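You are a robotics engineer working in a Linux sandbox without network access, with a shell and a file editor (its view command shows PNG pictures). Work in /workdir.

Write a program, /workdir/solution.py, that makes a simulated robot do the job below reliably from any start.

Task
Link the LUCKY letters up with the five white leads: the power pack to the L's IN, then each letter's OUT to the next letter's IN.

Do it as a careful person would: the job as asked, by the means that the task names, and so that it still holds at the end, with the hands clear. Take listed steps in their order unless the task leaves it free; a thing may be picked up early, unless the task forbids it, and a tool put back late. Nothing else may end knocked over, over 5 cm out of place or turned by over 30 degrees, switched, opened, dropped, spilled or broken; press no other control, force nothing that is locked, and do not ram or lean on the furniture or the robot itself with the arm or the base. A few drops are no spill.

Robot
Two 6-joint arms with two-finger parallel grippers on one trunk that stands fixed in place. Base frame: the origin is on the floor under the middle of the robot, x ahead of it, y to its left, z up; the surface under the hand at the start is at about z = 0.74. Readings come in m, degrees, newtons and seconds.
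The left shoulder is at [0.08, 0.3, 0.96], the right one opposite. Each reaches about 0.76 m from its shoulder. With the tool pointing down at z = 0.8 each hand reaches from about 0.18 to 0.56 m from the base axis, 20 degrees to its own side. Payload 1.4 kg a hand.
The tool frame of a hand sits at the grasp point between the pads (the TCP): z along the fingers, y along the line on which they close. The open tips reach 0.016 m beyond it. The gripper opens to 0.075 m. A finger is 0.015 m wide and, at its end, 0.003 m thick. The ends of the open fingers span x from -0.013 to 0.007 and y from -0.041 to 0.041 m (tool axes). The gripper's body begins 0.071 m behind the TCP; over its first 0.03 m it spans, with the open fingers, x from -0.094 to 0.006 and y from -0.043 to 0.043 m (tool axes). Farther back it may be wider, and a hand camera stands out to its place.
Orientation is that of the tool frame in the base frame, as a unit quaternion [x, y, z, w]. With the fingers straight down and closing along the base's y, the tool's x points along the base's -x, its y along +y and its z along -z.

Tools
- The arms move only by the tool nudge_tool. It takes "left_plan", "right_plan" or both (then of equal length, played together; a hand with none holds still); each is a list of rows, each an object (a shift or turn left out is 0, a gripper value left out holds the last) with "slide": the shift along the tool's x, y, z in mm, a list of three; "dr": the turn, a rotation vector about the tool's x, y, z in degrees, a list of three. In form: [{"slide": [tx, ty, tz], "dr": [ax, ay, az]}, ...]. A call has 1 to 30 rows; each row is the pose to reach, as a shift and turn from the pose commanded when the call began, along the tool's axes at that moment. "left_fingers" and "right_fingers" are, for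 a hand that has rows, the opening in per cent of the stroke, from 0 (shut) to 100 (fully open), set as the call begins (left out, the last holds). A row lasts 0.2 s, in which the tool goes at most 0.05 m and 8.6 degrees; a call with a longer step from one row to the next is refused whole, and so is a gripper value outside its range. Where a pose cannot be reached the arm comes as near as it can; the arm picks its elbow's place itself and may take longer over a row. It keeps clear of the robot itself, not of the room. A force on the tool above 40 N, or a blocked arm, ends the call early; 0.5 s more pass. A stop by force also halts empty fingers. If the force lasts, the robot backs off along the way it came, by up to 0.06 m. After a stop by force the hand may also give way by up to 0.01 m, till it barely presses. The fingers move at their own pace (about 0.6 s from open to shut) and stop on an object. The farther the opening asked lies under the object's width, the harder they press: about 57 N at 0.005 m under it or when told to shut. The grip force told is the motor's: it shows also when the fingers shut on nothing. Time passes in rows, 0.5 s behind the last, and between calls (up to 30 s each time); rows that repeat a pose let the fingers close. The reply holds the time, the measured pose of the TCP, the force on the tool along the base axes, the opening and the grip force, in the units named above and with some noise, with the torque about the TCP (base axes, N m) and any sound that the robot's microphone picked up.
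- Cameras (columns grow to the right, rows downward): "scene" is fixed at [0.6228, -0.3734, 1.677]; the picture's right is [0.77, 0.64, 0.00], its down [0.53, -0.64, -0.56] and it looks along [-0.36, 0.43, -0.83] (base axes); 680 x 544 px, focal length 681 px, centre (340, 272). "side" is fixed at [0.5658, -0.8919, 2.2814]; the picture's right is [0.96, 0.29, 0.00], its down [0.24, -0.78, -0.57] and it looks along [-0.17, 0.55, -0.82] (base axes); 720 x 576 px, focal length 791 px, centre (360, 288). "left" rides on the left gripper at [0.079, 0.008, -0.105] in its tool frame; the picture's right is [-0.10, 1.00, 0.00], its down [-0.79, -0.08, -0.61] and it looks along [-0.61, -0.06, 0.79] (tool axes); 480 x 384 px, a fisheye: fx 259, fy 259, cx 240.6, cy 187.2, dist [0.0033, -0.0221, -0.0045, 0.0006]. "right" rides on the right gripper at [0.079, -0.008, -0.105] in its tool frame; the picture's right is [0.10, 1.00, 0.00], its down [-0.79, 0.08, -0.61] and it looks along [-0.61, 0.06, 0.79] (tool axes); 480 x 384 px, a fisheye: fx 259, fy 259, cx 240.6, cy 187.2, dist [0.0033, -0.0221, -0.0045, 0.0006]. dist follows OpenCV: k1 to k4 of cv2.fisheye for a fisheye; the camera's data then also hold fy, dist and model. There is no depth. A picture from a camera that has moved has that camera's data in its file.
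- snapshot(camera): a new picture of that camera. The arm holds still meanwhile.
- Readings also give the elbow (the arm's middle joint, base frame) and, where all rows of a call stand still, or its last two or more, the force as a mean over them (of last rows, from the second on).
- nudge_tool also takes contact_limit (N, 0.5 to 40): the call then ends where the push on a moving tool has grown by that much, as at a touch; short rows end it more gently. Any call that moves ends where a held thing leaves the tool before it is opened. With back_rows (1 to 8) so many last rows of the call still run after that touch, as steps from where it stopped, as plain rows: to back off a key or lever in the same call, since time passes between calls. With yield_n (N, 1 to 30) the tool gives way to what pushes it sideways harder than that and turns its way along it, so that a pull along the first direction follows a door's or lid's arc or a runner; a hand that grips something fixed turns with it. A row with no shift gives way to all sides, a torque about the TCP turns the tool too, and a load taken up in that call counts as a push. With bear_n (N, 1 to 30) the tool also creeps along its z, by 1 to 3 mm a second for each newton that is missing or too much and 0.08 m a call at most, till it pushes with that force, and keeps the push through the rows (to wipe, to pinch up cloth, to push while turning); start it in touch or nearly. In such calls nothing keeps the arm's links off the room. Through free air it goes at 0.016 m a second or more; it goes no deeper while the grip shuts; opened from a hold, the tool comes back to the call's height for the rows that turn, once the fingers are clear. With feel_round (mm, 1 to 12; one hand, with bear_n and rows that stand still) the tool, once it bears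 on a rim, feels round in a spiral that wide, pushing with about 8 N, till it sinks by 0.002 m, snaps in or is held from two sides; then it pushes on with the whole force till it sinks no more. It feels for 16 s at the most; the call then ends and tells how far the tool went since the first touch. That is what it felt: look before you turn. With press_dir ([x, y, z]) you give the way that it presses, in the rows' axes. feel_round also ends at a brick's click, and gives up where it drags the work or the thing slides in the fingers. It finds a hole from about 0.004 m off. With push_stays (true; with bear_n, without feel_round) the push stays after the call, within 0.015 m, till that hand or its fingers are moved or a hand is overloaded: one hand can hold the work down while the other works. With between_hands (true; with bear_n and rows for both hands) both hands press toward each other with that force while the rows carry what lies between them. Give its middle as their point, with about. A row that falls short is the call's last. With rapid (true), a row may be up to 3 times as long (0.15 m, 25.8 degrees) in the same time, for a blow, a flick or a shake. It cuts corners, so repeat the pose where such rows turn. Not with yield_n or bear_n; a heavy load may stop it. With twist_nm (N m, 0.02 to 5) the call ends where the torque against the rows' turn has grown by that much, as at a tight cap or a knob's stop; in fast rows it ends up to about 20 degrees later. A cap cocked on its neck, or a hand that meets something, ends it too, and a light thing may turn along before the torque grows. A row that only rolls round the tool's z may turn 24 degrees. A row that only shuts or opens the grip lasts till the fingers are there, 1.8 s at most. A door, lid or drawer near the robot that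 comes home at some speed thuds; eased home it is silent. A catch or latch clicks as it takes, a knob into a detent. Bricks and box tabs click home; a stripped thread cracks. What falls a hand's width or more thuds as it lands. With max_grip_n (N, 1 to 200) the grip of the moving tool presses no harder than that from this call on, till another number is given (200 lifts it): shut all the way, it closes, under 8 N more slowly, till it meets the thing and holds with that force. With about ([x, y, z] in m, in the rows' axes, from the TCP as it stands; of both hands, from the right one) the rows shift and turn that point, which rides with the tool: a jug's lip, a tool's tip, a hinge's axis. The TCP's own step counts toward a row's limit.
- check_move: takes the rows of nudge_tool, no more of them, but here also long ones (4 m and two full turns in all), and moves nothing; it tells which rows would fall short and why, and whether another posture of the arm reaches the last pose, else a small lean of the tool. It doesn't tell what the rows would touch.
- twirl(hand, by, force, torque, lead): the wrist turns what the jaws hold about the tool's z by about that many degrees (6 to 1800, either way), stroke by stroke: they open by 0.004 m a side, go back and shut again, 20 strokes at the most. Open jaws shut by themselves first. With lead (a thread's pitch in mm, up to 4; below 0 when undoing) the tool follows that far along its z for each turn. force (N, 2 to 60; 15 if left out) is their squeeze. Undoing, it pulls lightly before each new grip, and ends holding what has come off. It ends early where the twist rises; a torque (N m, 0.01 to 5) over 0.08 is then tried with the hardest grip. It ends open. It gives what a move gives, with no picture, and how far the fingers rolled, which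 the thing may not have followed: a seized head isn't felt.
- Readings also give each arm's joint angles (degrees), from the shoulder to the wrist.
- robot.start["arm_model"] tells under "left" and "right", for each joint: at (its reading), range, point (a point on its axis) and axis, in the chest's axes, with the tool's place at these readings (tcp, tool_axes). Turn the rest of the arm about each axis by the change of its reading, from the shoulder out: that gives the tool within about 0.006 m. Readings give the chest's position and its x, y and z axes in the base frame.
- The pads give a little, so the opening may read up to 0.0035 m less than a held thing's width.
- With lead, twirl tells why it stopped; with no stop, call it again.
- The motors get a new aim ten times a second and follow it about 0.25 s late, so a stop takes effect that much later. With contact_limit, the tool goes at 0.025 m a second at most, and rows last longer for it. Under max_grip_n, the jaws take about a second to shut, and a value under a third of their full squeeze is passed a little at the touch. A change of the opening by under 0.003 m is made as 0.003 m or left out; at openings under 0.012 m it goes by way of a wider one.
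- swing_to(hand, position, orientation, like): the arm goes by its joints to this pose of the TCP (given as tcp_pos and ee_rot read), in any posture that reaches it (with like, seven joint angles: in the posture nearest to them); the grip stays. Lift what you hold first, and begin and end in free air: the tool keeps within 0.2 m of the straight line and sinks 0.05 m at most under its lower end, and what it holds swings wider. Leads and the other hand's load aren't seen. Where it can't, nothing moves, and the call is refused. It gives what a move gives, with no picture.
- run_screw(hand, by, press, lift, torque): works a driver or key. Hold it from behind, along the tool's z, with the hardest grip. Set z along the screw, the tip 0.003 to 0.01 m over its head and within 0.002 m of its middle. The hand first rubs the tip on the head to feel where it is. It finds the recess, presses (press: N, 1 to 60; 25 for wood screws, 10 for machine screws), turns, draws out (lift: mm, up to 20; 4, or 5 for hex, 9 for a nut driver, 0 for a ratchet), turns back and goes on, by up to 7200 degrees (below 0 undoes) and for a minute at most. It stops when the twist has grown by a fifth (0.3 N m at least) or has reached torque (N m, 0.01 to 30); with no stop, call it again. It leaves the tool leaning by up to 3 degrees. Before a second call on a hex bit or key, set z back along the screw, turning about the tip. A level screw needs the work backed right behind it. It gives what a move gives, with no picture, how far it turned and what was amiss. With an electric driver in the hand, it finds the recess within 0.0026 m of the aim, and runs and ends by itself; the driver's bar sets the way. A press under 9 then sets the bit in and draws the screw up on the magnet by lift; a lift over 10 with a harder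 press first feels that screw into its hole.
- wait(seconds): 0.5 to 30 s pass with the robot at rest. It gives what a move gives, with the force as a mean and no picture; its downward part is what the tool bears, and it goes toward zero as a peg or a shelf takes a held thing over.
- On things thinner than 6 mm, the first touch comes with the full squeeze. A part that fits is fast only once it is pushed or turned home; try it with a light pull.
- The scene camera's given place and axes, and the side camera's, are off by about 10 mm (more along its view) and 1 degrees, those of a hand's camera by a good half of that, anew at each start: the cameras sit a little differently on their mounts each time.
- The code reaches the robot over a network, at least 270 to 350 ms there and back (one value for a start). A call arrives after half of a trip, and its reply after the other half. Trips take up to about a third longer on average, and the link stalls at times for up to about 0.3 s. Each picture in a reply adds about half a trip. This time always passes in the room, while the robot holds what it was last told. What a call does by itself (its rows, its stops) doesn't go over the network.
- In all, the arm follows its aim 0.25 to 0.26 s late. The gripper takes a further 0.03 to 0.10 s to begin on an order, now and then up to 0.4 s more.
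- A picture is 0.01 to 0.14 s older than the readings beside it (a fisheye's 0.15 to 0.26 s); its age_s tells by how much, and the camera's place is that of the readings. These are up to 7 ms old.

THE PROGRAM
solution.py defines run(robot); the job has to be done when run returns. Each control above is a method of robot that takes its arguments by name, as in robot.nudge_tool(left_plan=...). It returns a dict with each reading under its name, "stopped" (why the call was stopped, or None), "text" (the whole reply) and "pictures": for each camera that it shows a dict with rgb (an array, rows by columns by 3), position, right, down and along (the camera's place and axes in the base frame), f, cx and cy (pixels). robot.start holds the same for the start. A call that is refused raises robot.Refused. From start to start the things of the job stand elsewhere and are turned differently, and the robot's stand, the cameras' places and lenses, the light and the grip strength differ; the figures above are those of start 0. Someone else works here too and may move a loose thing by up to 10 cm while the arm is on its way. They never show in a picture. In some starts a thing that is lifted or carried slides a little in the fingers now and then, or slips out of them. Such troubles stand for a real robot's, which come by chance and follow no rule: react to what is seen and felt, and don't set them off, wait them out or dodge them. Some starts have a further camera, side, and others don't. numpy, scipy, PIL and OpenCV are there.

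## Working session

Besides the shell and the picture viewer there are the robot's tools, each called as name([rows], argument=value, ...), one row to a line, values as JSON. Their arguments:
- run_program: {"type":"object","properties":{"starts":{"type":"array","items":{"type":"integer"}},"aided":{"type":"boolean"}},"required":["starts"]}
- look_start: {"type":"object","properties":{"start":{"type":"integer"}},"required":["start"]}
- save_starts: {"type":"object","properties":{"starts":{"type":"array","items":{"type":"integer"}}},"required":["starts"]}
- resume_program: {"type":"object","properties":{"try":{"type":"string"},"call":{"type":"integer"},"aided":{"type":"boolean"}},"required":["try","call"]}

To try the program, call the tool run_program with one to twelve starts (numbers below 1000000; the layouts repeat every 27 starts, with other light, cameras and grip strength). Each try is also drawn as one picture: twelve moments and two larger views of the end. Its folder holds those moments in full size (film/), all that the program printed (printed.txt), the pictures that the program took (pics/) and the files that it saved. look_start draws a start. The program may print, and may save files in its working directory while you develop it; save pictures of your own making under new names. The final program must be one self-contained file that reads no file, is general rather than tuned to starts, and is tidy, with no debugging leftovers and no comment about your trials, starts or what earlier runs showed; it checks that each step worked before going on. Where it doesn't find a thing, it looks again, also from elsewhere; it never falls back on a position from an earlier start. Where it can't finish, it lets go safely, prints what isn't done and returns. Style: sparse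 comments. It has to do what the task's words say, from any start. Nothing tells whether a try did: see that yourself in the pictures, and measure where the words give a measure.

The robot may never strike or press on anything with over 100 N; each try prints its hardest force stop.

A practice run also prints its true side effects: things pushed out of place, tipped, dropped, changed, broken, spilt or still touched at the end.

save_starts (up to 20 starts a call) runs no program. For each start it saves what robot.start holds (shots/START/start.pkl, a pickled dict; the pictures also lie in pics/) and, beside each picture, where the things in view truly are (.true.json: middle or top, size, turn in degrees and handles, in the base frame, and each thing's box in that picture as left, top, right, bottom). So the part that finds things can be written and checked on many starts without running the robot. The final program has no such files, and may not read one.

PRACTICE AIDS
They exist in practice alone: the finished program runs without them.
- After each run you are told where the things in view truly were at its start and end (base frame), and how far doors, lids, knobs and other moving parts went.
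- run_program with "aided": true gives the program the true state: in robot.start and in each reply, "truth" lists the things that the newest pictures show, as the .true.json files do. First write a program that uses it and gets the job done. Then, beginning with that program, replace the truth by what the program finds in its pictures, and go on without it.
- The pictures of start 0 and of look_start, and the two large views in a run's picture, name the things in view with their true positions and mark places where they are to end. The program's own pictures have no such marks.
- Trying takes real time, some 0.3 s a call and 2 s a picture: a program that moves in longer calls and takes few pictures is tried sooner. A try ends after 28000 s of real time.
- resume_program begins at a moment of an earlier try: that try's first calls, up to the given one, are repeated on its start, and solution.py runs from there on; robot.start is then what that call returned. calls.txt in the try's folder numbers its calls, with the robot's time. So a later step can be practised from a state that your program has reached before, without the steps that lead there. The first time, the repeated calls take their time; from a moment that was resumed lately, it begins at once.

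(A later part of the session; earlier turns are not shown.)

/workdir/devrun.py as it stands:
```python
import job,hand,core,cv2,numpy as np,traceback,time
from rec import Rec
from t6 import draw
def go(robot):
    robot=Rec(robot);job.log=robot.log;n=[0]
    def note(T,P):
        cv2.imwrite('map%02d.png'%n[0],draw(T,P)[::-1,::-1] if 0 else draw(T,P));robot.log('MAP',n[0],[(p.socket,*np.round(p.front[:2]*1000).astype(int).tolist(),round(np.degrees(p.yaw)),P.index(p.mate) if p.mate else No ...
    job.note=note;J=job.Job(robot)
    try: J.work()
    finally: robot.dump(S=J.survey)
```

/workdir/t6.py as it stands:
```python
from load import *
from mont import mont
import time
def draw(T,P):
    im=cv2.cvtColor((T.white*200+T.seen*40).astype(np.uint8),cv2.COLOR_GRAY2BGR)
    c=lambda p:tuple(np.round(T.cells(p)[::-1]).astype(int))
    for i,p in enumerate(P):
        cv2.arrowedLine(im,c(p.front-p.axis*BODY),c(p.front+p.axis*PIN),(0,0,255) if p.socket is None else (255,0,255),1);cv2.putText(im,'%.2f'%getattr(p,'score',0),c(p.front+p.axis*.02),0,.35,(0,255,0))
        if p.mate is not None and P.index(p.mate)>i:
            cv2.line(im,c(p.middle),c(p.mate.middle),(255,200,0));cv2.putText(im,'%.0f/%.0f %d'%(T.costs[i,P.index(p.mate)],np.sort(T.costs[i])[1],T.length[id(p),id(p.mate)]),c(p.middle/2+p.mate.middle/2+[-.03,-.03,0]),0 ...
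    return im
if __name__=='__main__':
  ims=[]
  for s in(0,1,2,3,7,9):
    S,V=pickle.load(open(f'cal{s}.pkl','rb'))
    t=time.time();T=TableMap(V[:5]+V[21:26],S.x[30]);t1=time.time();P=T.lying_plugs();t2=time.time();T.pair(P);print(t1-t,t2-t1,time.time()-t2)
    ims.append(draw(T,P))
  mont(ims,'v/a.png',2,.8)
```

View /workdir/v/a.png

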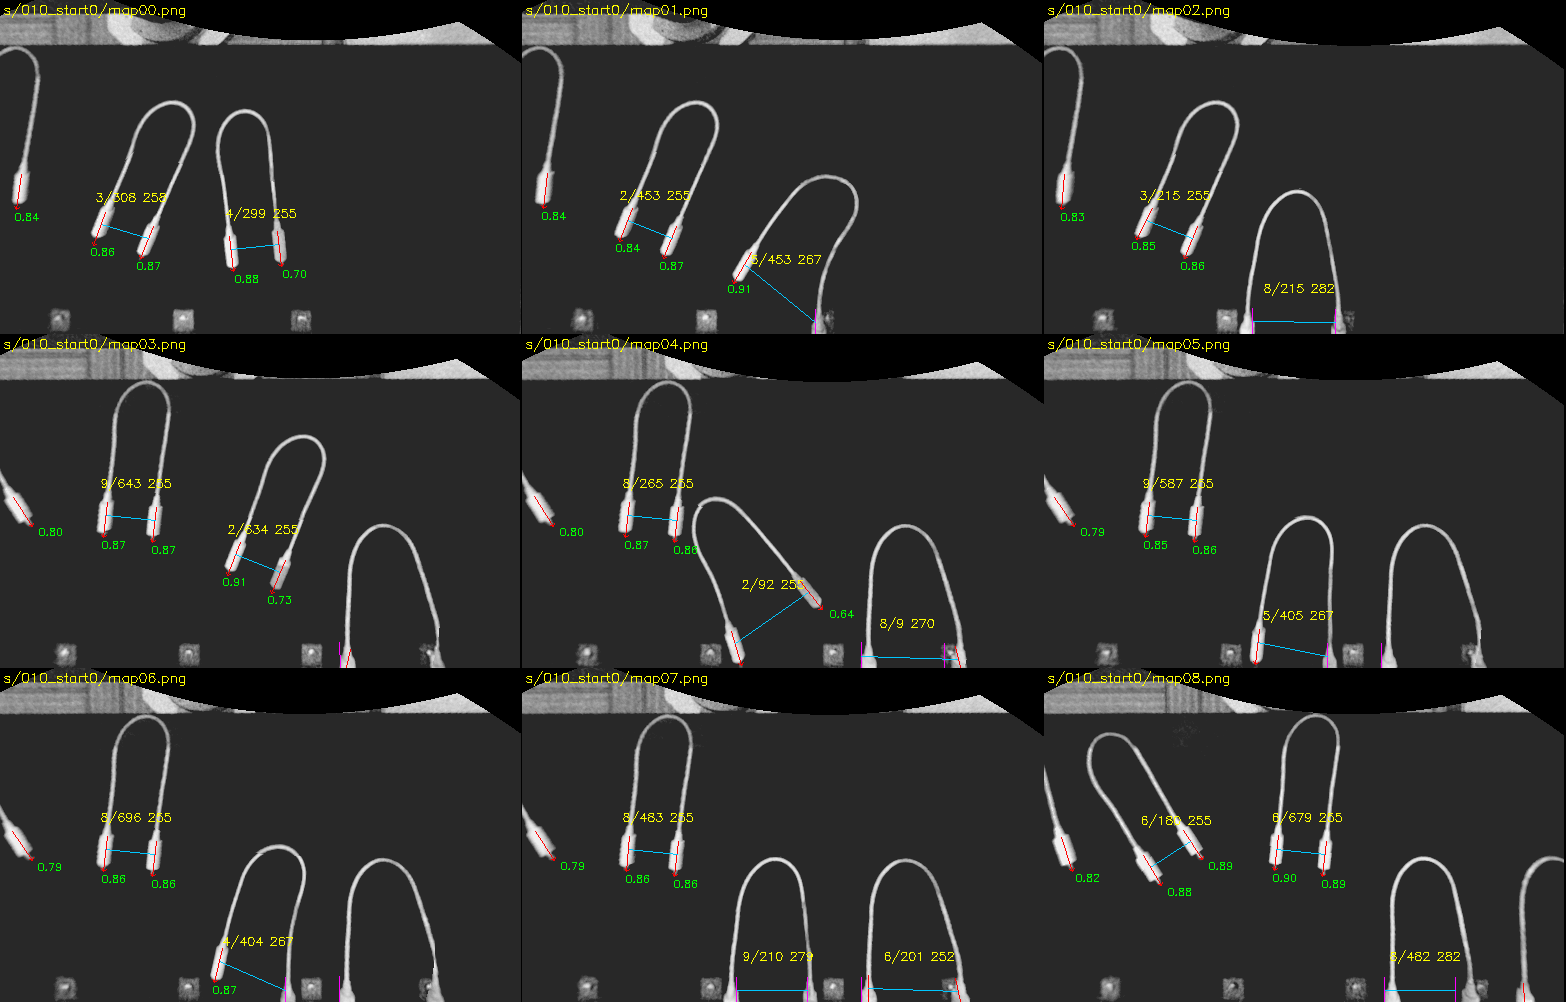

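```bash
cd /workdir && ls && wc -l core.py hand.py job.py devrun.py && cat core.py
```

```text
__pycache__
ba1.py
ba2.py
cal0.pkl
cal1.pkl
cal2.pkl
cal3.pkl
cal7.pkl
cal9.pkl
cam.py
core.py
dev.py
devrun.py
exp.py
geo.py
hand.py
id1.py
id2.py
id3.py
job.py
kin.py
load.py
mont.py
mot.py
pics
rec.py
ringobs.pkl
runs
shots
solution.py
start0
t1.py
t2.py
t3.py
t4.py
t5.py
t6.py
t7.py
t8.py
tab.py
v
  535 core.py
  131 hand.py
  298 job.py
   10 devrun.py
  974 total
import cv2
import numpy as np
from scipy import ndimage as ndi
from scipy.optimize import least_squares
from scipy.spatial.transform import Rotation

TABLE = 0.74
SOCKET_Z = TABLE + 0.025
LETTER_TOP = TABLE + 0.18
SOCKET_RUN = np.cumsum([0, 83, 54, 71, 54, 71, 54, 71, 54, 71]) / 1000
PLUG_R, BODY, PIN, BOOT = 0.0061, 0.0263, 0.009, 0.010
CORD = 0.254
FINGERTIPS = np.array([[0.004, -0.0397, 0.016], [0.004, 0.0397, 0.016]])
LYING = np.array([0.008, 0.008, 0.0004, 0.005, 0.005, 0.2])
JOINTS = [0, 1, 3, 4, 5, 6]
UP = np.array([0.0, 0.0, 1.0])


def rot(v):
    a = np.sqrt(v[0] * v[0] + v[1] * v[1] + v[2] * v[2])
    if a < 1e-12:
        return np.eye(3)
    x, y, z = v[0] / a, v[1] / a, v[2] / a
    k = np.array([[0, -z, y], [z, 0, -x], [-y, x, 0]])
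    return np.eye(3) + np.sin(a) * k + (1 - np.cos(a)) * k @ k


def rotvec(R):
    return Rotation.from_matrix(R).as_rotvec()


def unit(v):
    return v / np.maximum(np.linalg.norm(v, axis=-1, keepdims=True), 1e-12)


def heading(yaw, pitch=0.0):
    return np.array([np.cos(yaw) * np.cos(pitch), np.sin(yaw) * np.cos(pitch), np.sin(pitch)])


def attitude(yaw, tilt):
    """Tool axes with the fingers leaning from straight down toward the heading by tilt."""
    return rot([0, 0, yaw]) @ rot([0, -tilt, 0]) @ np.diag([-1.0, 1, -1])


class Chain:
    def __init__(self, model, chest):
        self.zero = np.radians(model["at"])[JOINTS]
        self.range = np.radians(model["range"])[JOINTS]
        self.points = np.array(model["point"])[JOINTS] + chest
        self.axes = unit(np.array(model["axis"])[JOINTS])
        self.tcp = np.array(model["tcp"]) + chest
        self.R = Rotation.from_matrix(np.array(model["tool_axes"]).T).as_matrix()

    def pose(self, q):
        """TCP, tool axes, and each joint's point and axis."""
        R, t, points, axes = np.eye(3), np.zeros(3), [], []
        for point, axis, angle in zip(self.points, self.axes, q - self.zero):
            points.append(R @ point + t)
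            axes.append(R @ axis)
            r = rot(axis * angle)
            t, R = t + R @ (point - r @ point), R @ r
        return R @ self.tcp + t, R @ self.R, np.array(points), np.array(axes)

    def jacobian(self, q, at=None):
        p, _, points, axes = self.pose(q)
        return np.vstack([np.cross(axes, (p if at is None else at) - points).T, axes.T])

    def solve(self, p, R, q, rounds=30):
        for _ in range(rounds):
            p0, R0, points, axes = self.pose(q)
            e = np.r_[p - p0, rotvec(R @ R0.T)]
            if np.abs(e).max() < 2e-6:
                break
            J = np.vstack([np.cross(axes, p0 - points).T, axes.T])
            d = np.linalg.solve(J.T @ J + 1e-6 * np.eye(6), J.T @ e)
            q = q + d / max(1, np.abs(d).max() / 0.3)
        return q


class View:
    """One picture of a hand's camera; pos and R hold the best guess of where it was taken."""

    def __init__(self, pic, side, chain, q, gap):
        self.lens, self.rgb, self.side, self.chain, self.gap = pic, pic["rgb"], side, chain, gap
        self.pos = np.array(pic["position"], float)
        self.R = Rotation.from_matrix(np.array([pic["right"], pic["down"], pic["along"]]).T).as_matrix()
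        self.read = self.pos, self.R
        self.q, self.rings, self.slack = q, {}, np.zeros(6)
        self.white = self.rgb[..., 2] - np.float32(0.45) * self.rgb[..., 0]

    def warp(self, theta):
        k, t = self.lens["dist"], np.minimum(theta, 1.35) ** 2
        return 1 + t * (k[0] + t * (k[1] + t * (k[2] + t * k[3])))

    def pixel(self, c):
        r = np.hypot(c[..., 0], c[..., 1])
        theta = np.arctan2(r, c[..., 2])
        s, lens = theta * self.warp(theta) / np.maximum(r, 1e-12), self.lens
        return np.stack([lens["f"] * s * c[..., 0] + lens["cx"], lens["fy"] * s * c[..., 1] + lens["cy"]], -1) - 0.5

    def project(self, P):
        return self.pixel((P - self.pos) @ self.R)

    def sight(self, uv):
        lens, uv = self.lens, np.asarray(uv, float) + 0.5
        x, y = (uv[..., 0] - lens["cx"]) / lens["f"], (uv[..., 1] - lens["cy"]) / lens["fy"]
        theta = r = np.hypot(x, y)
        for _ in range(8):
            theta = r / self.warp(theta)
        s = np.sin(theta) / np.maximum(r, 1e-12)
        return np.stack([x * s, y * s, np.cos(theta)], -1)

    def hit(self, uv, point, normal):
        d = self.sight(uv) @ self.R.T
        return self.pos + d * (((point - self.pos) @ normal) / (d @ normal))[..., None]

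    def inside(self, uv, margin=2):
        h, w = self.rgb.shape[:2]
        u, v = uv[..., 0], uv[..., 1]
        round_ = np.hypot(u - self.lens["cx"], v - self.lens["cy"]) < 0.98 * self.lens["f"] - margin
        return (u > margin) & (u < w - 1 - margin) & (v > margin) & (v < h - 1 - margin) & round_

    def shows(self, P):
        """Whether points are in the picture and not behind the gripper."""
        eye, rays = (self.pos - self.tcp) @ self.axes, (P - self.pos) @ self.axes
        y, z = np.moveaxis(eye[1:] + rays[..., 1:] * (eye[0] / np.maximum(-rays[..., :1], 1e-6)), -1, 0)
        out = np.abs(y) - self.gap / 2
        finger = (z < 0.021) & (out < 0.005 + 0.42 * (0.016 - z)) & (out > -0.004 - 0.4 * (0.016 - z))
        return self.inside(self.project(P), 3) & ~finger & (z > -0.05)

    def sample(self, image, P):
        uv = self.project(P).astype(np.float32)
        return cv2.remap(image, uv[..., 0], uv[..., 1], cv2.INTER_CUBIC)

    def gold(self):
        a = self.rgb.astype(np.float32)
        return (a[..., 0] + a[..., 1]) / 2 - 0.8 * a[..., 2]


def ring_pattern(res, blur):
    half = int(0.0105 / res)
    r = np.hypot(*np.mgrid[-half:half + 1, -half:half + 1])
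    ring = np.clip(0.0072 / res - r + 0.5, 0, 1) * np.clip(r - 0.003 / res + 0.5, 0, 1)
    return cv2.GaussianBlur(ring.astype(np.float32), (0, 0), blur / res), half


def peak_offset(a, b, c):
    return (a - c) / (2 * (a - 2 * b + c) - 1e-9)


def rings_on_plane(view, centre, along, width, height, res=0.0005, least=0.78):
    """Pixels and scores of the gold rings on an upright patch of plane."""
    blur = 0.7 * np.linalg.norm(centre - view.pos) / view.lens["f"] if width < 0.1 else 0.0009
    pattern, half = ring_pattern(res, max(blur, res))
    nz, ny = int(height / res) + half, int(width / res) + half
    i, j = np.mgrid[-nz:nz + 1, -ny:ny + 1] * res
    patch = view.sample(view.gold(), centre + i[..., None] * UP + j[..., None] * along)
    patch += np.float32(0.7) * (np.indices(patch.shape).sum(0) % 2 * 2 - 1).astype(np.float32)
    m = cv2.matchTemplate(patch, pattern, cv2.TM_CCOEFF_NORMED)
    peaks = (m == ndi.maximum_filter(m, half)) & (m > least)
    found = []
    for a, b in np.argwhere(peaks[1:-1, 1:-1]) + 1:
        dz = a + peak_offset(*m[a - 1:a + 2, b]) + half - nz
        dy = b + peak_offset(*m[a, b - 1:b + 2]) + half - ny
        uv = view.project(centre + res * (dz * UP + dy * along))
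        if view.inside(uv, 8):
            found.append((uv, float(m[a, b])))
    return found


def find_fingertips(views):
    """Pixels of the two open fingertips: dark wedges that stay put while the table moves behind them."""
    image = np.max([cv2.GaussianBlur(v.rgb[..., 0] - np.float32(0.7) * v.rgb[..., 2], (0, 0), 0.6) for v in views], 0)
    view, res = views[0], 0.00025
    found = []
    for tip in FINGERTIPS:
        out = np.sign(tip[1])
        far = out != np.sign((view.pos - view.tcp) @ view.axes[:, 1])
        z, y = np.mgrid[16:-57:-1, -36:29] * res
        wedge = (z < 0) & (y < 0.001 - 0.2 * z) & (y > -0.001 + (0.44 if far else 0.27) * z)
        pattern = cv2.GaussianBlur(1 - wedge.astype(np.float32), (0, 0), 2.5)
        z, y = np.mgrid[116:-157:-1, -96:89] * res
        P = view.tcp + (tip + np.stack([0 * y, out * y, z], -1)) @ view.axes.T
        patch = view.sample(image, P)
        patch = np.minimum(patch, np.percentile(patch[:100], 10))
        m = cv2.matchTemplate(patch, pattern, cv2.TM_CCOEFF_NORMED)
        a, b = np.unravel_index(m.argmax(), m.shape)
        if m.max() < 0.8:
            return None
        found.append(view.project(P[a + 16, b + 36]))
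    return np.array(found)


class Survey:
    """Joint offsets, camera mounts and the row of sockets, fitted to all rings seen so far."""

    SLACK = np.radians([0.15, 0.15, 0.15, 0.2, 0.2, 0.2])
    SAG = np.r_[np.radians([0, 0.85, 0.15]), np.zeros(12)]
    ARM_SPREAD = np.r_[np.radians([0.5, 0.3, 0.35, 2.2, 1.2, 3.2, 0.5, 0.5, 0.5]), np.array([4, 4, 8, 7, 4, 3]) / 1000]

    def __init__(self):
        self.prior = np.r_[self.SAG, self.SAG, 0, 0, 0]
        self.spread = np.r_[self.ARM_SPREAD, self.ARM_SPREAD, 1.0, 1.0, 0.003]
        self.x, self.views, self.tips, self.found = self.prior.copy(), [], {}, False

    def block(self, side):
        return slice(0, 15) if side == "left" else slice(15, 30)

    @property
    def yaw(self):
        return self.x[32]

    @property
    def inward(self):
        return heading(self.yaw)

    @property
    def along(self):
        return heading(self.yaw - np.pi / 2)

    def sockets(self):
        return np.r_[self.x[30:32], SOCKET_Z] + np.outer(SOCKET_RUN, self.along)

    def place(self, view):
        x = self.x[self.block(view.side)]
        p0, R0 = view.chain.pose(view.q)[:2]
        view.tcp, view.axes, view.points, view.joint_axes = view.chain.pose(view.q + x[:6] + view.slack)
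        view.tcp, view.points, turn = view.tcp + x[12:], view.points + x[12:], view.axes @ R0.T
        pos, R = view.read
        view.R = turn @ R @ rot(x[6:9])
        view.pos = view.tcp + turn @ (pos + R @ x[9:12] - p0)

    def terms(self, view, P, seen):
        """Pixel errors of the points P with their derivatives by the arm's values and by the row's."""
        c = (P - view.pos) @ view.R
        D = np.stack([(view.pixel(c + e * 1e-5) - view.pixel(c - e * 1e-5)) / 2e-5 for e in np.eye(3)], -1)
        world = D @ view.R.T
        joints = -np.einsum("nij,nkj->nik", world, np.cross(view.joint_axes, P[:, None] - view.points))
        turn = -np.einsum("nij,nkj->nik", D, np.cross(np.eye(3), c[:, None]))
        swing = np.einsum("nij,nj->ni", world, np.cross(UP, P - self.sockets()[0]))
        G = np.zeros((2 * len(P), 33))
        G[:, self.block(view.side)] = np.concatenate([joints, turn, -D, -world], -1).reshape(-1, 15)
        G[:, 30:] = np.concatenate([world[..., :2], swing[..., None]], -1).reshape(-1, 3)
        return (seen - view.pixel(c)).ravel(), G, joints.reshape(-1, 6)

    def settle(self, view, noise=0.3, loose=1.0):
        """Fit the play of the joints in one picture; returns its terms, weighted."""
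        self.place(view)
        r, G, J = self.terms(view, self.sockets()[list(view.rings)], np.array(list(view.rings.values())))
        r, S = r + J @ view.slack, np.diag((loose * self.SLACK) ** 2)
        var = np.full(len(r), noise ** 2)
        for _ in range(3):
            W = np.linalg.inv(J @ S @ J.T + np.diag(var))
            view.slack = S @ J.T @ W @ r
            view.miss = np.linalg.norm((r - J @ view.slack).reshape(-1, 2), axis=1)
            var = np.repeat(noise ** 2 * (1 + (view.miss / (3 * noise)) ** 2) ** 2, 2)
        self.place(view)
        return r, G, W

    def fit(self, rounds=3, noise=0.3):
        for _ in range(rounds):
            H = np.diag(self.spread ** -2.0)
            g = H @ (self.prior - self.x)
            for view in self.views:
                if view.rings:
                    r, G, W = self.settle(view, noise)
                    H, g = H + G.T @ W @ G, g + G.T @ W @ r
            for side, (view, seen) in self.tips.items():
                self.place(view)
                r, G, _ = self.terms(view, view.tcp + FINGERTIPS @ view.axes.T, seen)
                G[:, 30:] = G[:, self.block(side)][:, :6] = G[:, self.block(side)][:, 12:] = 0
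                H, g = H + G.T @ G / 0.6 ** 2, g + G.T @ r / 0.6 ** 2
            self.x = self.x + np.linalg.solve(H, g)
        self.cov = np.linalg.inv(H)
        for view in self.views:
            self.settle(view, noise) if view.rings else self.place(view)

    def measure(self, view, reach=0.008, least=0.85):
        self.place(view)
        view.rings = {}
        for k, P in enumerate(self.sockets()):
            ray = P - view.pos
            if view.inside(view.project(P), 8) and unit(ray) @ self.inward > 0.42 and np.linalg.norm(ray) < 0.48:
                found = rings_on_plane(view, P, self.along, reach, reach, 0.0004, least)
                if found:
                    view.rings[k] = max(found, key=lambda f: f[1])[0]

    def add(self, view, reach):
        self.place(view)
        if self.found:
            self.measure(view, reach)
            if view.rings:
                self.settle(view)

    def find_row(self):
        """Bring all loose rings onto one line, then slide the known spacing along it."""
        self.x, best = self.prior.copy(), None
        for view in self.views:
            view.rings, view.slack = {}, np.zeros(6)
        self.fit(2)
        for x in np.arange(0.40, 0.68, 0.04):
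            found = [rings_on_plane(v, np.array([x, v.pos[1], SOCKET_Z]), heading(-np.pi / 2), 0.36, 0.06, 0.0008)
                     for v in self.views]
            score = sum(s - 0.75 for f in found for _, s in f)
            if best is None or score > best[0]:
                best = score, x, [(v, np.array([uv for uv, _ in f])) for v, f in zip(self.views, found) if f]
        _, x, seen = best
        if sum(len(uv) for _, uv in seen) < 12:
            return False
        wrists = [3, 4, 5, 18, 19, 20]

        def off_line(a):
            self.x[wrists], errors = a[:6], [a[:6] / self.spread[wrists]]
            for view, uv in seen:
                self.place(view)
                normal = unit(np.cross([a[6], 0, SOCKET_Z] - view.pos, [0, 1, 0]))
                errors.append(view.sight(uv) @ view.R.T @ normal / 0.008)
            return np.concatenate(errors)

        a = np.r_[np.zeros(6), x]
        for loss in ("soft_l1", "cauchy"):
            a = least_squares(off_line, a, loss=loss, max_nfev=25).x
        on_line = np.abs(off_line(a)[6:]) < 3
        ys = np.vstack([v.hit(uv, a[6] * heading(0), heading(0)) for v, uv in seen])[on_line, 1]
        starts = np.arange(-0.1, 0.7, 0.002)
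        apart = np.abs(starts[:, None, None] - SOCKET_RUN[None, :, None] - ys).min(1)
        self.x[30:32] = self.prior[30:32] = a[6], starts[np.exp(-0.5 * (apart / 0.012) ** 2).sum(1).argmax()]
        for gate, noise in ((20, 4), (12, 2), (6, 1), (3, 0.5)):
            for view, uv in seen:
                d = np.linalg.norm(view.project(self.sockets())[:, None] - uv, axis=2)
                view.rings = {k: uv[d[k].argmin()] for k in range(10)
                              if d[k].min() < gate and d[:, d[k].argmin()].argmin() == k}
            self.fit(2, noise)
        matched = sum((v.miss < 1).sum() for v in self.views if v.rings)
        self.trials = matched, len(ys), len(on_line)  # DBG
        for _ in range(2):
            for view in self.views:
                self.measure(view)
            self.fit()
        self.found = len({k for v in self.views for k in v.rings}) == 10 and matched > 0.85 * len(ys)
        return self.found


def outline(front, axis, eye, held):
    """Points on the white outline of a plug as seen from eye, and the outline's direction there."""
    off = eye - front - ((eye - front) @ axis) * axis
    e1 = unit(off)
    e2 = np.cross(axis, e1)
    edge = np.arccos(min(PLUG_R / np.linalg.norm(off), 0.9))
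    behind = 1 if (eye - front) @ axis < -BODY else -1

    def ray(phi):
        return np.outer(np.cos(phi), e1) + np.outer(np.sin(phi), e2)

    phi = np.linspace(-1, 1, 10) * edge * (0.5 if held else 0.8)
    points, tangents = [front + PLUG_R * ray(phi)], [ray(phi + np.pi / 2)]
    for side in (-1, 1):
        back = BODY - np.linspace(0.001, 0.003, 2) if held else np.linspace(0.002, BODY - 0.002, 8)
        points.append(front - np.outer(back, axis) + PLUG_R * ray(np.array([side * edge])))
        tangents.append(np.tile(-side * axis, (len(back), 1)))
        phi = side * (edge + behind * (np.linspace(0.12, 1.1, 8) if held else np.linspace(0.3, 0.8, 3)))
        points.append(front - BODY * axis + PLUG_R * ray(phi))
        tangents.append(behind * ray(phi + np.pi / 2))
    return np.vstack(points), np.vstack(tangents)


def edge_errors(view, points, tangents, reach):
    """For each outline point: the outward direction in the picture, the distance to the best edge, its strength."""
    uv = view.project(points)
    t = unit(view.project(points + 1e-4 * tangents) - uv)
    n = np.stack([t[:, 1], -t[:, 0]], -1)
    n *= np.sign(n[4] @ (uv[4] - uv[10:].mean(0)))
    s = np.arange(-reach - 1, reach + 1.01, 0.25)
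    at = (uv[:, None] + s[:, None] * n[:, None]).astype(np.float32)
    profile = cv2.remap(view.white, at[..., 0], at[..., 1], cv2.INTER_CUBIC)
    drop = -ndi.gaussian_filter1d(profile, 2.5, axis=1, order=1) * 4
    k = (drop * np.exp(-0.5 * (s / reach) ** 2))[:, 4:-4].argmax(1) + 4
    rows = np.arange(len(k))
    for _ in range(3):
        k = np.clip(k + np.sign(drop[rows, k + 1] - drop[rows, k - 1]).astype(int) * (
            np.maximum(drop[rows, k + 1], drop[rows, k - 1]) > drop[rows, k]), 1, len(s) - 2)
    shift = np.clip(peak_offset(drop[rows, k - 1], drop[rows, k], drop[rows, k + 1]), -1, 1)
    return n, s[k] + 0.25 * shift, drop[rows, k] * view.inside(uv, 3)


def fit_plug(view, front, axis, spread, reaches=(6, 3, 2, 1.5), frame=np.eye(3), held=False):
    """Refine a plug's pose. spread: how far it may shift along, and turn about, the frame's axes."""
    a = np.zeros(6)
    middle = front - axis * BODY / 2
    for reach in reaches:
        for _ in range(2):
            centre, way = middle + frame @ a[:3], rot(frame @ a[3:]) @ axis
            points, tangents = outline(centre + way * BODY / 2, way, view.pos, held)
            n, e, strength = edge_errors(view, points, tangents, reach)
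            D = np.stack([view.project(points + d * 1e-5) - view.project(points) for d in np.eye(3)], -1) / 1e-5
            g = np.einsum("ni,nij->nj", n, D)
            J = np.hstack([g @ frame, np.cross(points - centre, g) @ frame])
            weight = np.clip(strength / 3 - 0.5, 0, 1)
            step = np.zeros(6)
            for _ in range(4):
                w = weight / (1 + ((e - J @ step) / (0.3 * reach)) ** 2) ** 2 / 0.4 ** 2
                step = np.linalg.solve(J.T * w @ J + np.diag(spread ** -2.0), J.T * w @ e - a / spread ** 2)
            a += step
    way = rot(frame @ a[3:]) @ axis
    good = weight * (np.abs(e - J @ step) < 0.9)
    view.last = points, n, e - J @ step, weight  # DBG
    return middle + frame @ a[:3] + way * BODY / 2, way, min(good.mean(), 1.5 * good[:10].mean())


class Plug:
    def __init__(self, front, axis, socket=None):
        self.front, self.axis, self.socket, self.mate = front, axis, socket, None

    @property
    def middle(self):
        return self.front - self.axis * BODY / 2

    @property
    def yaw(self):
        return np.arctan2(self.axis[1], self.axis[0])

    def refit(self, view, reaches=(6, 3, 2, 1.5), least=0.55):
        front, axis, quality = fit_plug(view, self.front, self.axis, LYING, reaches)
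        if quality > least:
            self.front, self.axis = front, unit(axis * [1, 1, 0])
            self.front[2] = TABLE + PLUG_R
        return quality > least


class TableMap:
    """Views laid flat on the table, a millimetre to the cell, as a map of how white things are."""

    def __init__(self, views, row_x):
        ys = [v.pos[1] for v in views]
        self.views, self.origin = views, np.array([0.13, min(ys) - 0.26, TABLE + 0.005])
        shape = int((row_x - self.origin[0]) * 1000), int((np.ptp(ys) + 0.52) * 1000)
        P = self.points(np.moveaxis(np.indices(shape), 0, -1))
        whites, steeps = zip(*(self.flatten(v, P) for v in views))
        self.source, self.seen = np.argmax(steeps, 0), np.max(steeps, 0) > 0
        self.white = np.take_along_axis(np.array(whites), self.source[None], 0)[0] * self.seen
        ridge = cv2.GaussianBlur(self.white, (0, 0), 1) - 0.6 * cv2.GaussianBlur(self.white, (0, 0), 4)
        self.gaps = np.where(self.seen, 3 * np.clip(1 - ridge / 0.5, 0, 1) ** 2, 0.4)

    @staticmethod
    def flatten(view, P):
        steep, rgb = -unit(P - view.pos)[..., 2], view.sample(view.rgb, P).astype(np.float32)
        seen = view.shows(P) & (steep > 0.4)
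        red, blue = rgb[..., 0], rgb[..., 2]
        wood = seen & (P[..., 0] > 0.26)
        ratio = np.median(blue[wood] / (red[wood] + 1)) if wood.any() else 0.6
        return np.clip((blue - 1.12 * ratio * red - 2) / (0.2 * red + 12), 0, 1).astype(np.float32), steep * seen

    def points(self, cells):
        return self.origin + np.concatenate([cells, np.zeros_like(cells[..., :1])], -1) / 1000

    def cells(self, P):
        return (P - self.origin)[..., :2] * 1000

    def value(self, layer, cells, outside=0.0):
        return ndi.map_coordinates(layer, np.moveaxis(cells, -1, 0), order=1, cval=outside)

    def shadow(self, P):
        """Where a raised point falls on the map."""
        i, j = np.clip(self.cells(P).astype(int), 0, np.array(self.source.shape) - 1)
        eye = self.views[self.source[i, j]].pos
        return eye + (P - eye) * (eye[2] - self.origin[2]) / (eye[2] - P[2])

    def lying_plugs(self):
        yaws, grid = np.radians(np.arange(0, 360, 10)), np.mgrid[-32:33, -32:33] / 1000
        scores = []
        for yaw in yaws:
            s = grid[0] * np.cos(yaw) + grid[1] * np.sin(yaw) - BODY / 2
            d = np.abs(grid[1] * np.cos(yaw) - grid[0] * np.sin(yaw))
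            r = np.where(s > -BODY, PLUG_R, np.where(s > -BODY - BOOT, 0.0033, 0.002))
            span = s > -BODY - BOOT - 0.005
            body = span & (s < 0) & (d < r - 0.0005)
            round_ = span & (s < 0.007) & (d < 0.0105) & ((s > 0.002) | (d > r + 0.0015))
            kernel = (body / body.sum() - round_ / round_.sum()).astype(np.float32)
            scores.append(cv2.filter2D(self.white, -1, kernel, borderType=cv2.BORDER_CONSTANT))
        best, turn = np.max(scores, 0), np.argmax(scores, 0)
        bare = ndi.uniform_filter(((self.white < 0.15) & self.seen).astype(np.float32), 45)
        peaks = np.argwhere((best == ndi.maximum_filter(best, 13)) & (best > 0.52) & (bare > 0.33))
        found = []
        for i, j in sorted(peaks, key=lambda c: -best[c[0], c[1]]):
            axis = heading(yaws[turn[i, j]])
            middle = np.r_[self.points(np.array([i, j]))[:2], TABLE + PLUG_R]
            if all(np.linalg.norm(middle - p.middle) > 0.011 for p in found):
                plug = Plug(middle + axis * BODY / 2, axis)
                plug.score = best[i, j]  # DBG
                if plug.refit(self.views[self.source[i, j]], (3, 2, 1.5), 0.5) or best[i, j] > 0.68:
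                    found.append(plug)
        return found

    def crowding(self, plug):
        """How much lies where the fingers would come down."""
        s, d = np.meshgrid(np.arange(0.003, 0.022, 0.001), np.r_[-16:-8, 9:17] / 1000)
        P = plug.front - s[..., None] * plug.axis + d[..., None] * np.cross(UP, plug.axis)
        return self.value(self.white, self.cells(P)).mean()

    def tail(self, plug):
        """Cell and heading at which the cord leaves a plug."""
        a, b = (self.cells(self.shadow(plug.front - plug.axis * d)) for d in (BODY, BODY + BOOT))
        return b, np.arctan2(*(b - a)[::-1])

    def trace(self, plug, others):
        """Follow the cord by a beam search; the cost of the best way into each of the other plugs."""
        cell, angle = self.tail(plug)
        cells, angles, costs = cell[None], np.array([angle]), np.zeros(1)
        ends = [self.tail(p) for p in others]
        best, turns = np.full(len(others), np.inf), np.radians([0, -4, 4, -9, 9, -16, 16, -26, 26])
        for n in range(1, int((CORD + 0.04) / 0.003)):
            angles = (angles[:, None] + turns).ravel()
            cells = np.repeat(cells, len(turns), 0) + 3 * np.stack([np.cos(angles), np.sin(angles)], -1)
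            costs = (costs[:, None] + 3.5 * turns ** 2).ravel() + self.value(self.gaps, cells, 0.5)
            order = np.argsort(costs)
            keys = np.c_[cells / 2, angles % (2 * np.pi) / 0.2].astype(int)[order] @ [1 << 20, 1 << 8, 1]
            keep = order[np.sort(np.unique(keys, return_index=True)[1])[:900]]
            cells, angles, costs = cells[keep], angles[keep], costs[keep]
            for k, (end, way) in enumerate(ends):
                off = np.linalg.norm(cells - end, axis=1)
                fits = costs + (off / 3) ** 2 + 4 * (1 + np.cos(angles - way)) + ((n * 0.003 - CORD) / 0.012) ** 2
                if fits.min() < best[k]: self.length[id(plug), id(others[k])] = n * 3  # DBG
                best[k] = min(best[k], fits.min())
        return best

    def pair(self, plugs):
        self.length = {}  # DBG
        if len(plugs) < 2:
            return
        costs = np.array([self.trace(p, plugs) for p in plugs])
        costs = np.minimum(costs, costs.T) + np.diag(np.full(len(plugs), np.inf))
        self.costs = costs  # DBG
        for i, j in zip(*np.unravel_index(np.argsort(costs, None), costs.shape)):
            if costs[i, j] < 32 and plugs[i].mate is None and plugs[j].mate is None:
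                plugs[i].mate, plugs[j].mate = plugs[j], plugs[i]
```

```bash
cd /workdir && cat hand.py && cat devrun.py rec.py solution.py
```

```text
from core import *


class Hand:
    """One arm, moved in the surveyed frame, with the friction of its joints allowed for."""

    STIFFNESS = np.array([80.0, 80, 80, 10, 10, 10])
    FRICTION = np.radians([0.25, 1.15, 0.7, 0.62, 0.65, 0.56])

    HULL = np.array([[x, y * s, z] for s in (-1, 1) for x, y, z in [
        (-0.008, 0.015, 0.016), (-0.094, 0.043, -0.071), (0.006, 0.043, -0.071), (-0.094, 0.043, -0.101),
        (0.1, 0.035, -0.09), (0.1, 0.035, -0.13), (-0.08, 0.04, -0.2), (-0.044, 0.045, -0.24)]])

    def __init__(self, robot, side, survey):
        self.robot, self.side, self.survey = robot, side, survey
        self.sign = 1 if side == "left" else -1
        self.chain = Chain(robot.start["arm_model"][side], np.array(robot.start["chest position"]))
        self.read(robot.start)
        self.aim, self.slack = self.q, np.zeros(6)
        self.up, self.down = self.FRICTION, -self.FRICTION
        self.home, self.parked = self.q, True

    def read(self, reply):
        R = Rotation.from_quat(reply[self.side + "_ee_rot"]).as_matrix()
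        q = np.radians(reply[self.side + "_joint angles"])[JOINTS]
        self.q = self.chain.solve(np.array(reply[self.side + "_tcp_pos"]), R, q, 3)
        self.force = np.array(reply[self.side + "_ft_force"])
        self.gap = reply[self.side + "_finger_gap"]
        self.reply = reply  # DBG

    def pose(self, q=None):
        x = self.survey.x[self.survey.block(self.side)]
        p, R = self.chain.pose((self.q if q is None else q) + x[:6] + self.slack)[:2]
        return p + x[12:], R

    def joints(self, p, R, q=None):
        x = self.survey.x[self.survey.block(self.side)]
        offset = x[:6] + self.slack
        return self.chain.solve(p - x[12:], R, (self.q if q is None else q) + offset) - offset

    def strain(self, p, R):
        """How awkward a pose is for this arm: inf if it is out of reach or too near the letters."""
        q = self.joints(p, R, self.home)
        p1, R1 = self.pose(q)
        margin = np.minimum(q - self.chain.range[:, 0], self.chain.range[:, 1] - q).min()
        hull = p + self.HULL @ R.T
        depth, run = ((hull - self.survey.sockets()[0]) @ np.array([self.survey.inward, self.survey.along]).T).T
        if (np.linalg.norm(p1 - p) + np.abs(R1 - R).max() > 1e-3 or margin < np.radians(4) or q[2] < np.radians(25)
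                or depth[hull[:, 2] < LETTER_TOP].max(initial=-1) > 0.002 or (self.sign * hull[:, 1]).min() < -0.2
                or run.min() < -0.19 or run.max() > SOCKET_RUN[-1] + 0.2):
            return np.inf
        return 0.1 / margin + 0.3 / q[2] + max(0, 0.05 - self.sign * p[1]) * 8

    def send(self, aims, fingers=None, **limits):
        """Play joint aims as rows; returns whether all of them ran."""
        aims = [q for a, b in zip([self.aim] + aims, aims) for q in self.between(a, b)]
        while aims:
            p0, R0 = self.chain.pose(self.aim)[:2]
            part, aims, before = aims[:30], aims[30:], self.q
            rows = [{"slide": (R0.T @ (p - p0) * 1000).tolist(), "dr": np.degrees(rotvec(R0.T @ R)).tolist()}
                    for p, R, *_ in map(self.chain.pose, part)]
            order = {self.side + "_plan": rows, **limits}
            if fingers is not None:
                order[self.side + "_fingers"] = fingers
            reply = self.robot.nudge_tool(**order)
            self.read(reply)
            self.aim = self.q if reply["stopped"] else part[-1]
            if reply["stopped"]:
                return False
            self.learn(self.q - before)
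        return True

    def between(self, a, b):
        (p0, R0), (p1, R1) = self.chain.pose(a)[:2], self.chain.pose(b)[:2]
        n = 1 + int(max(np.linalg.norm(p1 - p0) / 0.044, np.linalg.norm(rotvec(R0.T @ R1)) / np.radians(7.6)))
        return [a + (b - a) * k / n for k in range(1, n + 1)]

    def learn(self, moved):
        """A joint that moved now trails its aim by just its friction."""
        lag, least = self.aim - self.q, np.radians(0.12)
        up = np.where(moved > least, lag, np.maximum(self.up, lag))
        down = np.where(moved < -least, lag, np.minimum(self.down, lag))
        self.down = np.where(moved > least, np.minimum(down, up - self.FRICTION), down)
        self.up = np.where(moved < -least, np.maximum(up, down + self.FRICTION), up)

    def path(self, p, R, pace=0.025, start=None):
        q = self.q if start is None else start
        p0, R0 = self.pose(q)
        turn = rotvec(R0.T @ R)
        n = int(np.ceil(max(np.linalg.norm(p - p0) / pace, np.linalg.norm(turn) / np.radians(5), 1)))
        path = []
        for k in range(1, n + 1):
            q = self.joints(p0 + (p - p0) * k / n, R0 @ rot(turn * k / n), q)
            path.append(q)
        return path

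    def move(self, p, R, pace=0.025, hold=1, **options):
        self.up, self.down = self.FRICTION, -self.FRICTION
        aims, last, lead = [], self.q, np.clip(self.aim - self.q, self.down, self.up)
        for q in self.path(np.asarray(p, float), R, pace):
            lead = np.clip(lead + 4 * (q - last), self.down, self.up)
            aims.append(q + lead)
            last = q
        return self.send(aims + aims[-1:] * hold, **options)

    def travel(self, p, R, **options):
        """Go there by way of a height at which the gripper's body clears the letters."""
        here, now = self.pose()
        self.parked = False
        if here[2] < 0.835 and not self.move(np.r_[here[0] - 0.008, here[1], 0.85], now, hold=0):
            return False
        if p[2] < 0.835 and not self.move(np.r_[p[0] - 0.008, p[1], 0.85], R, 0.035, hold=0, **options):
            return False
        return self.move(p, R, 0.035 if p[2] > 0.835 else 0.02, hold=3, **options)

    def step(self, p, R, gain=0.8, **options):
        """A small move: each joint that has to turn is led by the friction it last showed."""
        d, least = self.joints(p, R) - self.q, np.radians(0.05)
        rest = np.clip(self.aim - self.q, 0.7 * self.down + 0.3 * self.up, 0.3 * self.down + 0.7 * self.up)
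        lead = np.where(d > least, self.up + gain * d, np.where(d < -least, self.down + gain * d, rest))
        return self.send([self.q + lead], **options)

    def grip(self, opening, **options):
        return self.send([self.aim] * 2, fingers=opening, **options)

    def look(self, reach=0.008):
        picture = self.robot.snapshot(camera=self.side)["pictures"][self.side]
        view = View(picture, self.side, self.chain, self.q, self.gap)
        self.survey.add(view, reach)
        self.slack = view.slack
        return view
import job,hand,core,cv2,numpy as np,traceback,time
from rec import Rec
from t6 import draw
def go(robot):
    robot=Rec(robot);job.log=robot.log;n=[0]
    def note(T,P):
        cv2.imwrite('map%02d.png'%n[0],draw(T,P)[::-1,::-1] if 0 else draw(T,P));robot.log('MAP',n[0],[(p.socket,*np.round(p.front[:2]*1000).astype(int).tolist(),round(np.degrees(p.yaw)),P.index(p.mate) if p.mate else None) for p in P]);n[0]+=1
    job.note=note;J=job.Job(robot)
    try: J.work()
    finally: robot.dump(S=J.survey)
"""dev: recording proxy"""
import pickle,copy,numpy as np,core
np.set_printoptions(suppress=True,linewidth=200,precision=2)
class Rec:
    def __init__(s,robot):
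        s.robot=robot;s.start=robot.start;s.Refused=robot.Refused;s.calls=[];s.f=open('out.txt','w');s.views=[];s.n=0;s.last=robot.start;s.keep={}
        o=core.View.__init__
        def init(v,*a): o(v,*a);v.call=s.n;v.truth=s.last.get('truth');s.views.append(v)
        core.View.__init__=init
    def __getattr__(s,k):
        def call(**kw):
            r=getattr(s.robot,k)(**kw)
            s.n+=1
            s.last=r;s.calls.append((k,kw,{a:b for a,b in r.items() if a!='pictures'}))
            if r.get('stopped'): s.log('STOP',r['stopped'])
            return r
        return call
    def log(s,*a): print('[%d]'%s.n,*a,file=s.f,flush=True)
    def dump(s,**kw):
        for v in s.views: v.rgb=v.white=None;v.lens={a:b for a,b in v.lens.items() if a!='rgb'}
        pickle.dump(dict(calls=s.calls,views=s.views,start={a:b for a,b in s.start.items() if a!='pictures'},**kw,**s.keep),open('log.pkl','wb'))
def load(d):
    import glob,cv2
    L=pickle.load(open(d+'/log.pkl','rb'));F=[f for f in sorted(glob.glob(d+'/pics/*.png'),key=lambda f:int(f.split('/')[-1].split('_')[0])) if not f.split('/')[-1].startswith('000') and f.endswith(('left.png','right.png'))]
    for v,f in zip(L['views'],F): v.file=f
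    return L
def fill(v):
    import cv2
    if v.rgb is None:
        v.rgb=cv2.imread(v.file)[...,::-1].copy();v.white=v.rgb[...,2]-np.float32(.45)*v.rgb[...,0]
    return v
import sys; sys.path.insert(0,'/workdir')
from devrun import go
def run(robot): go(robot)
```

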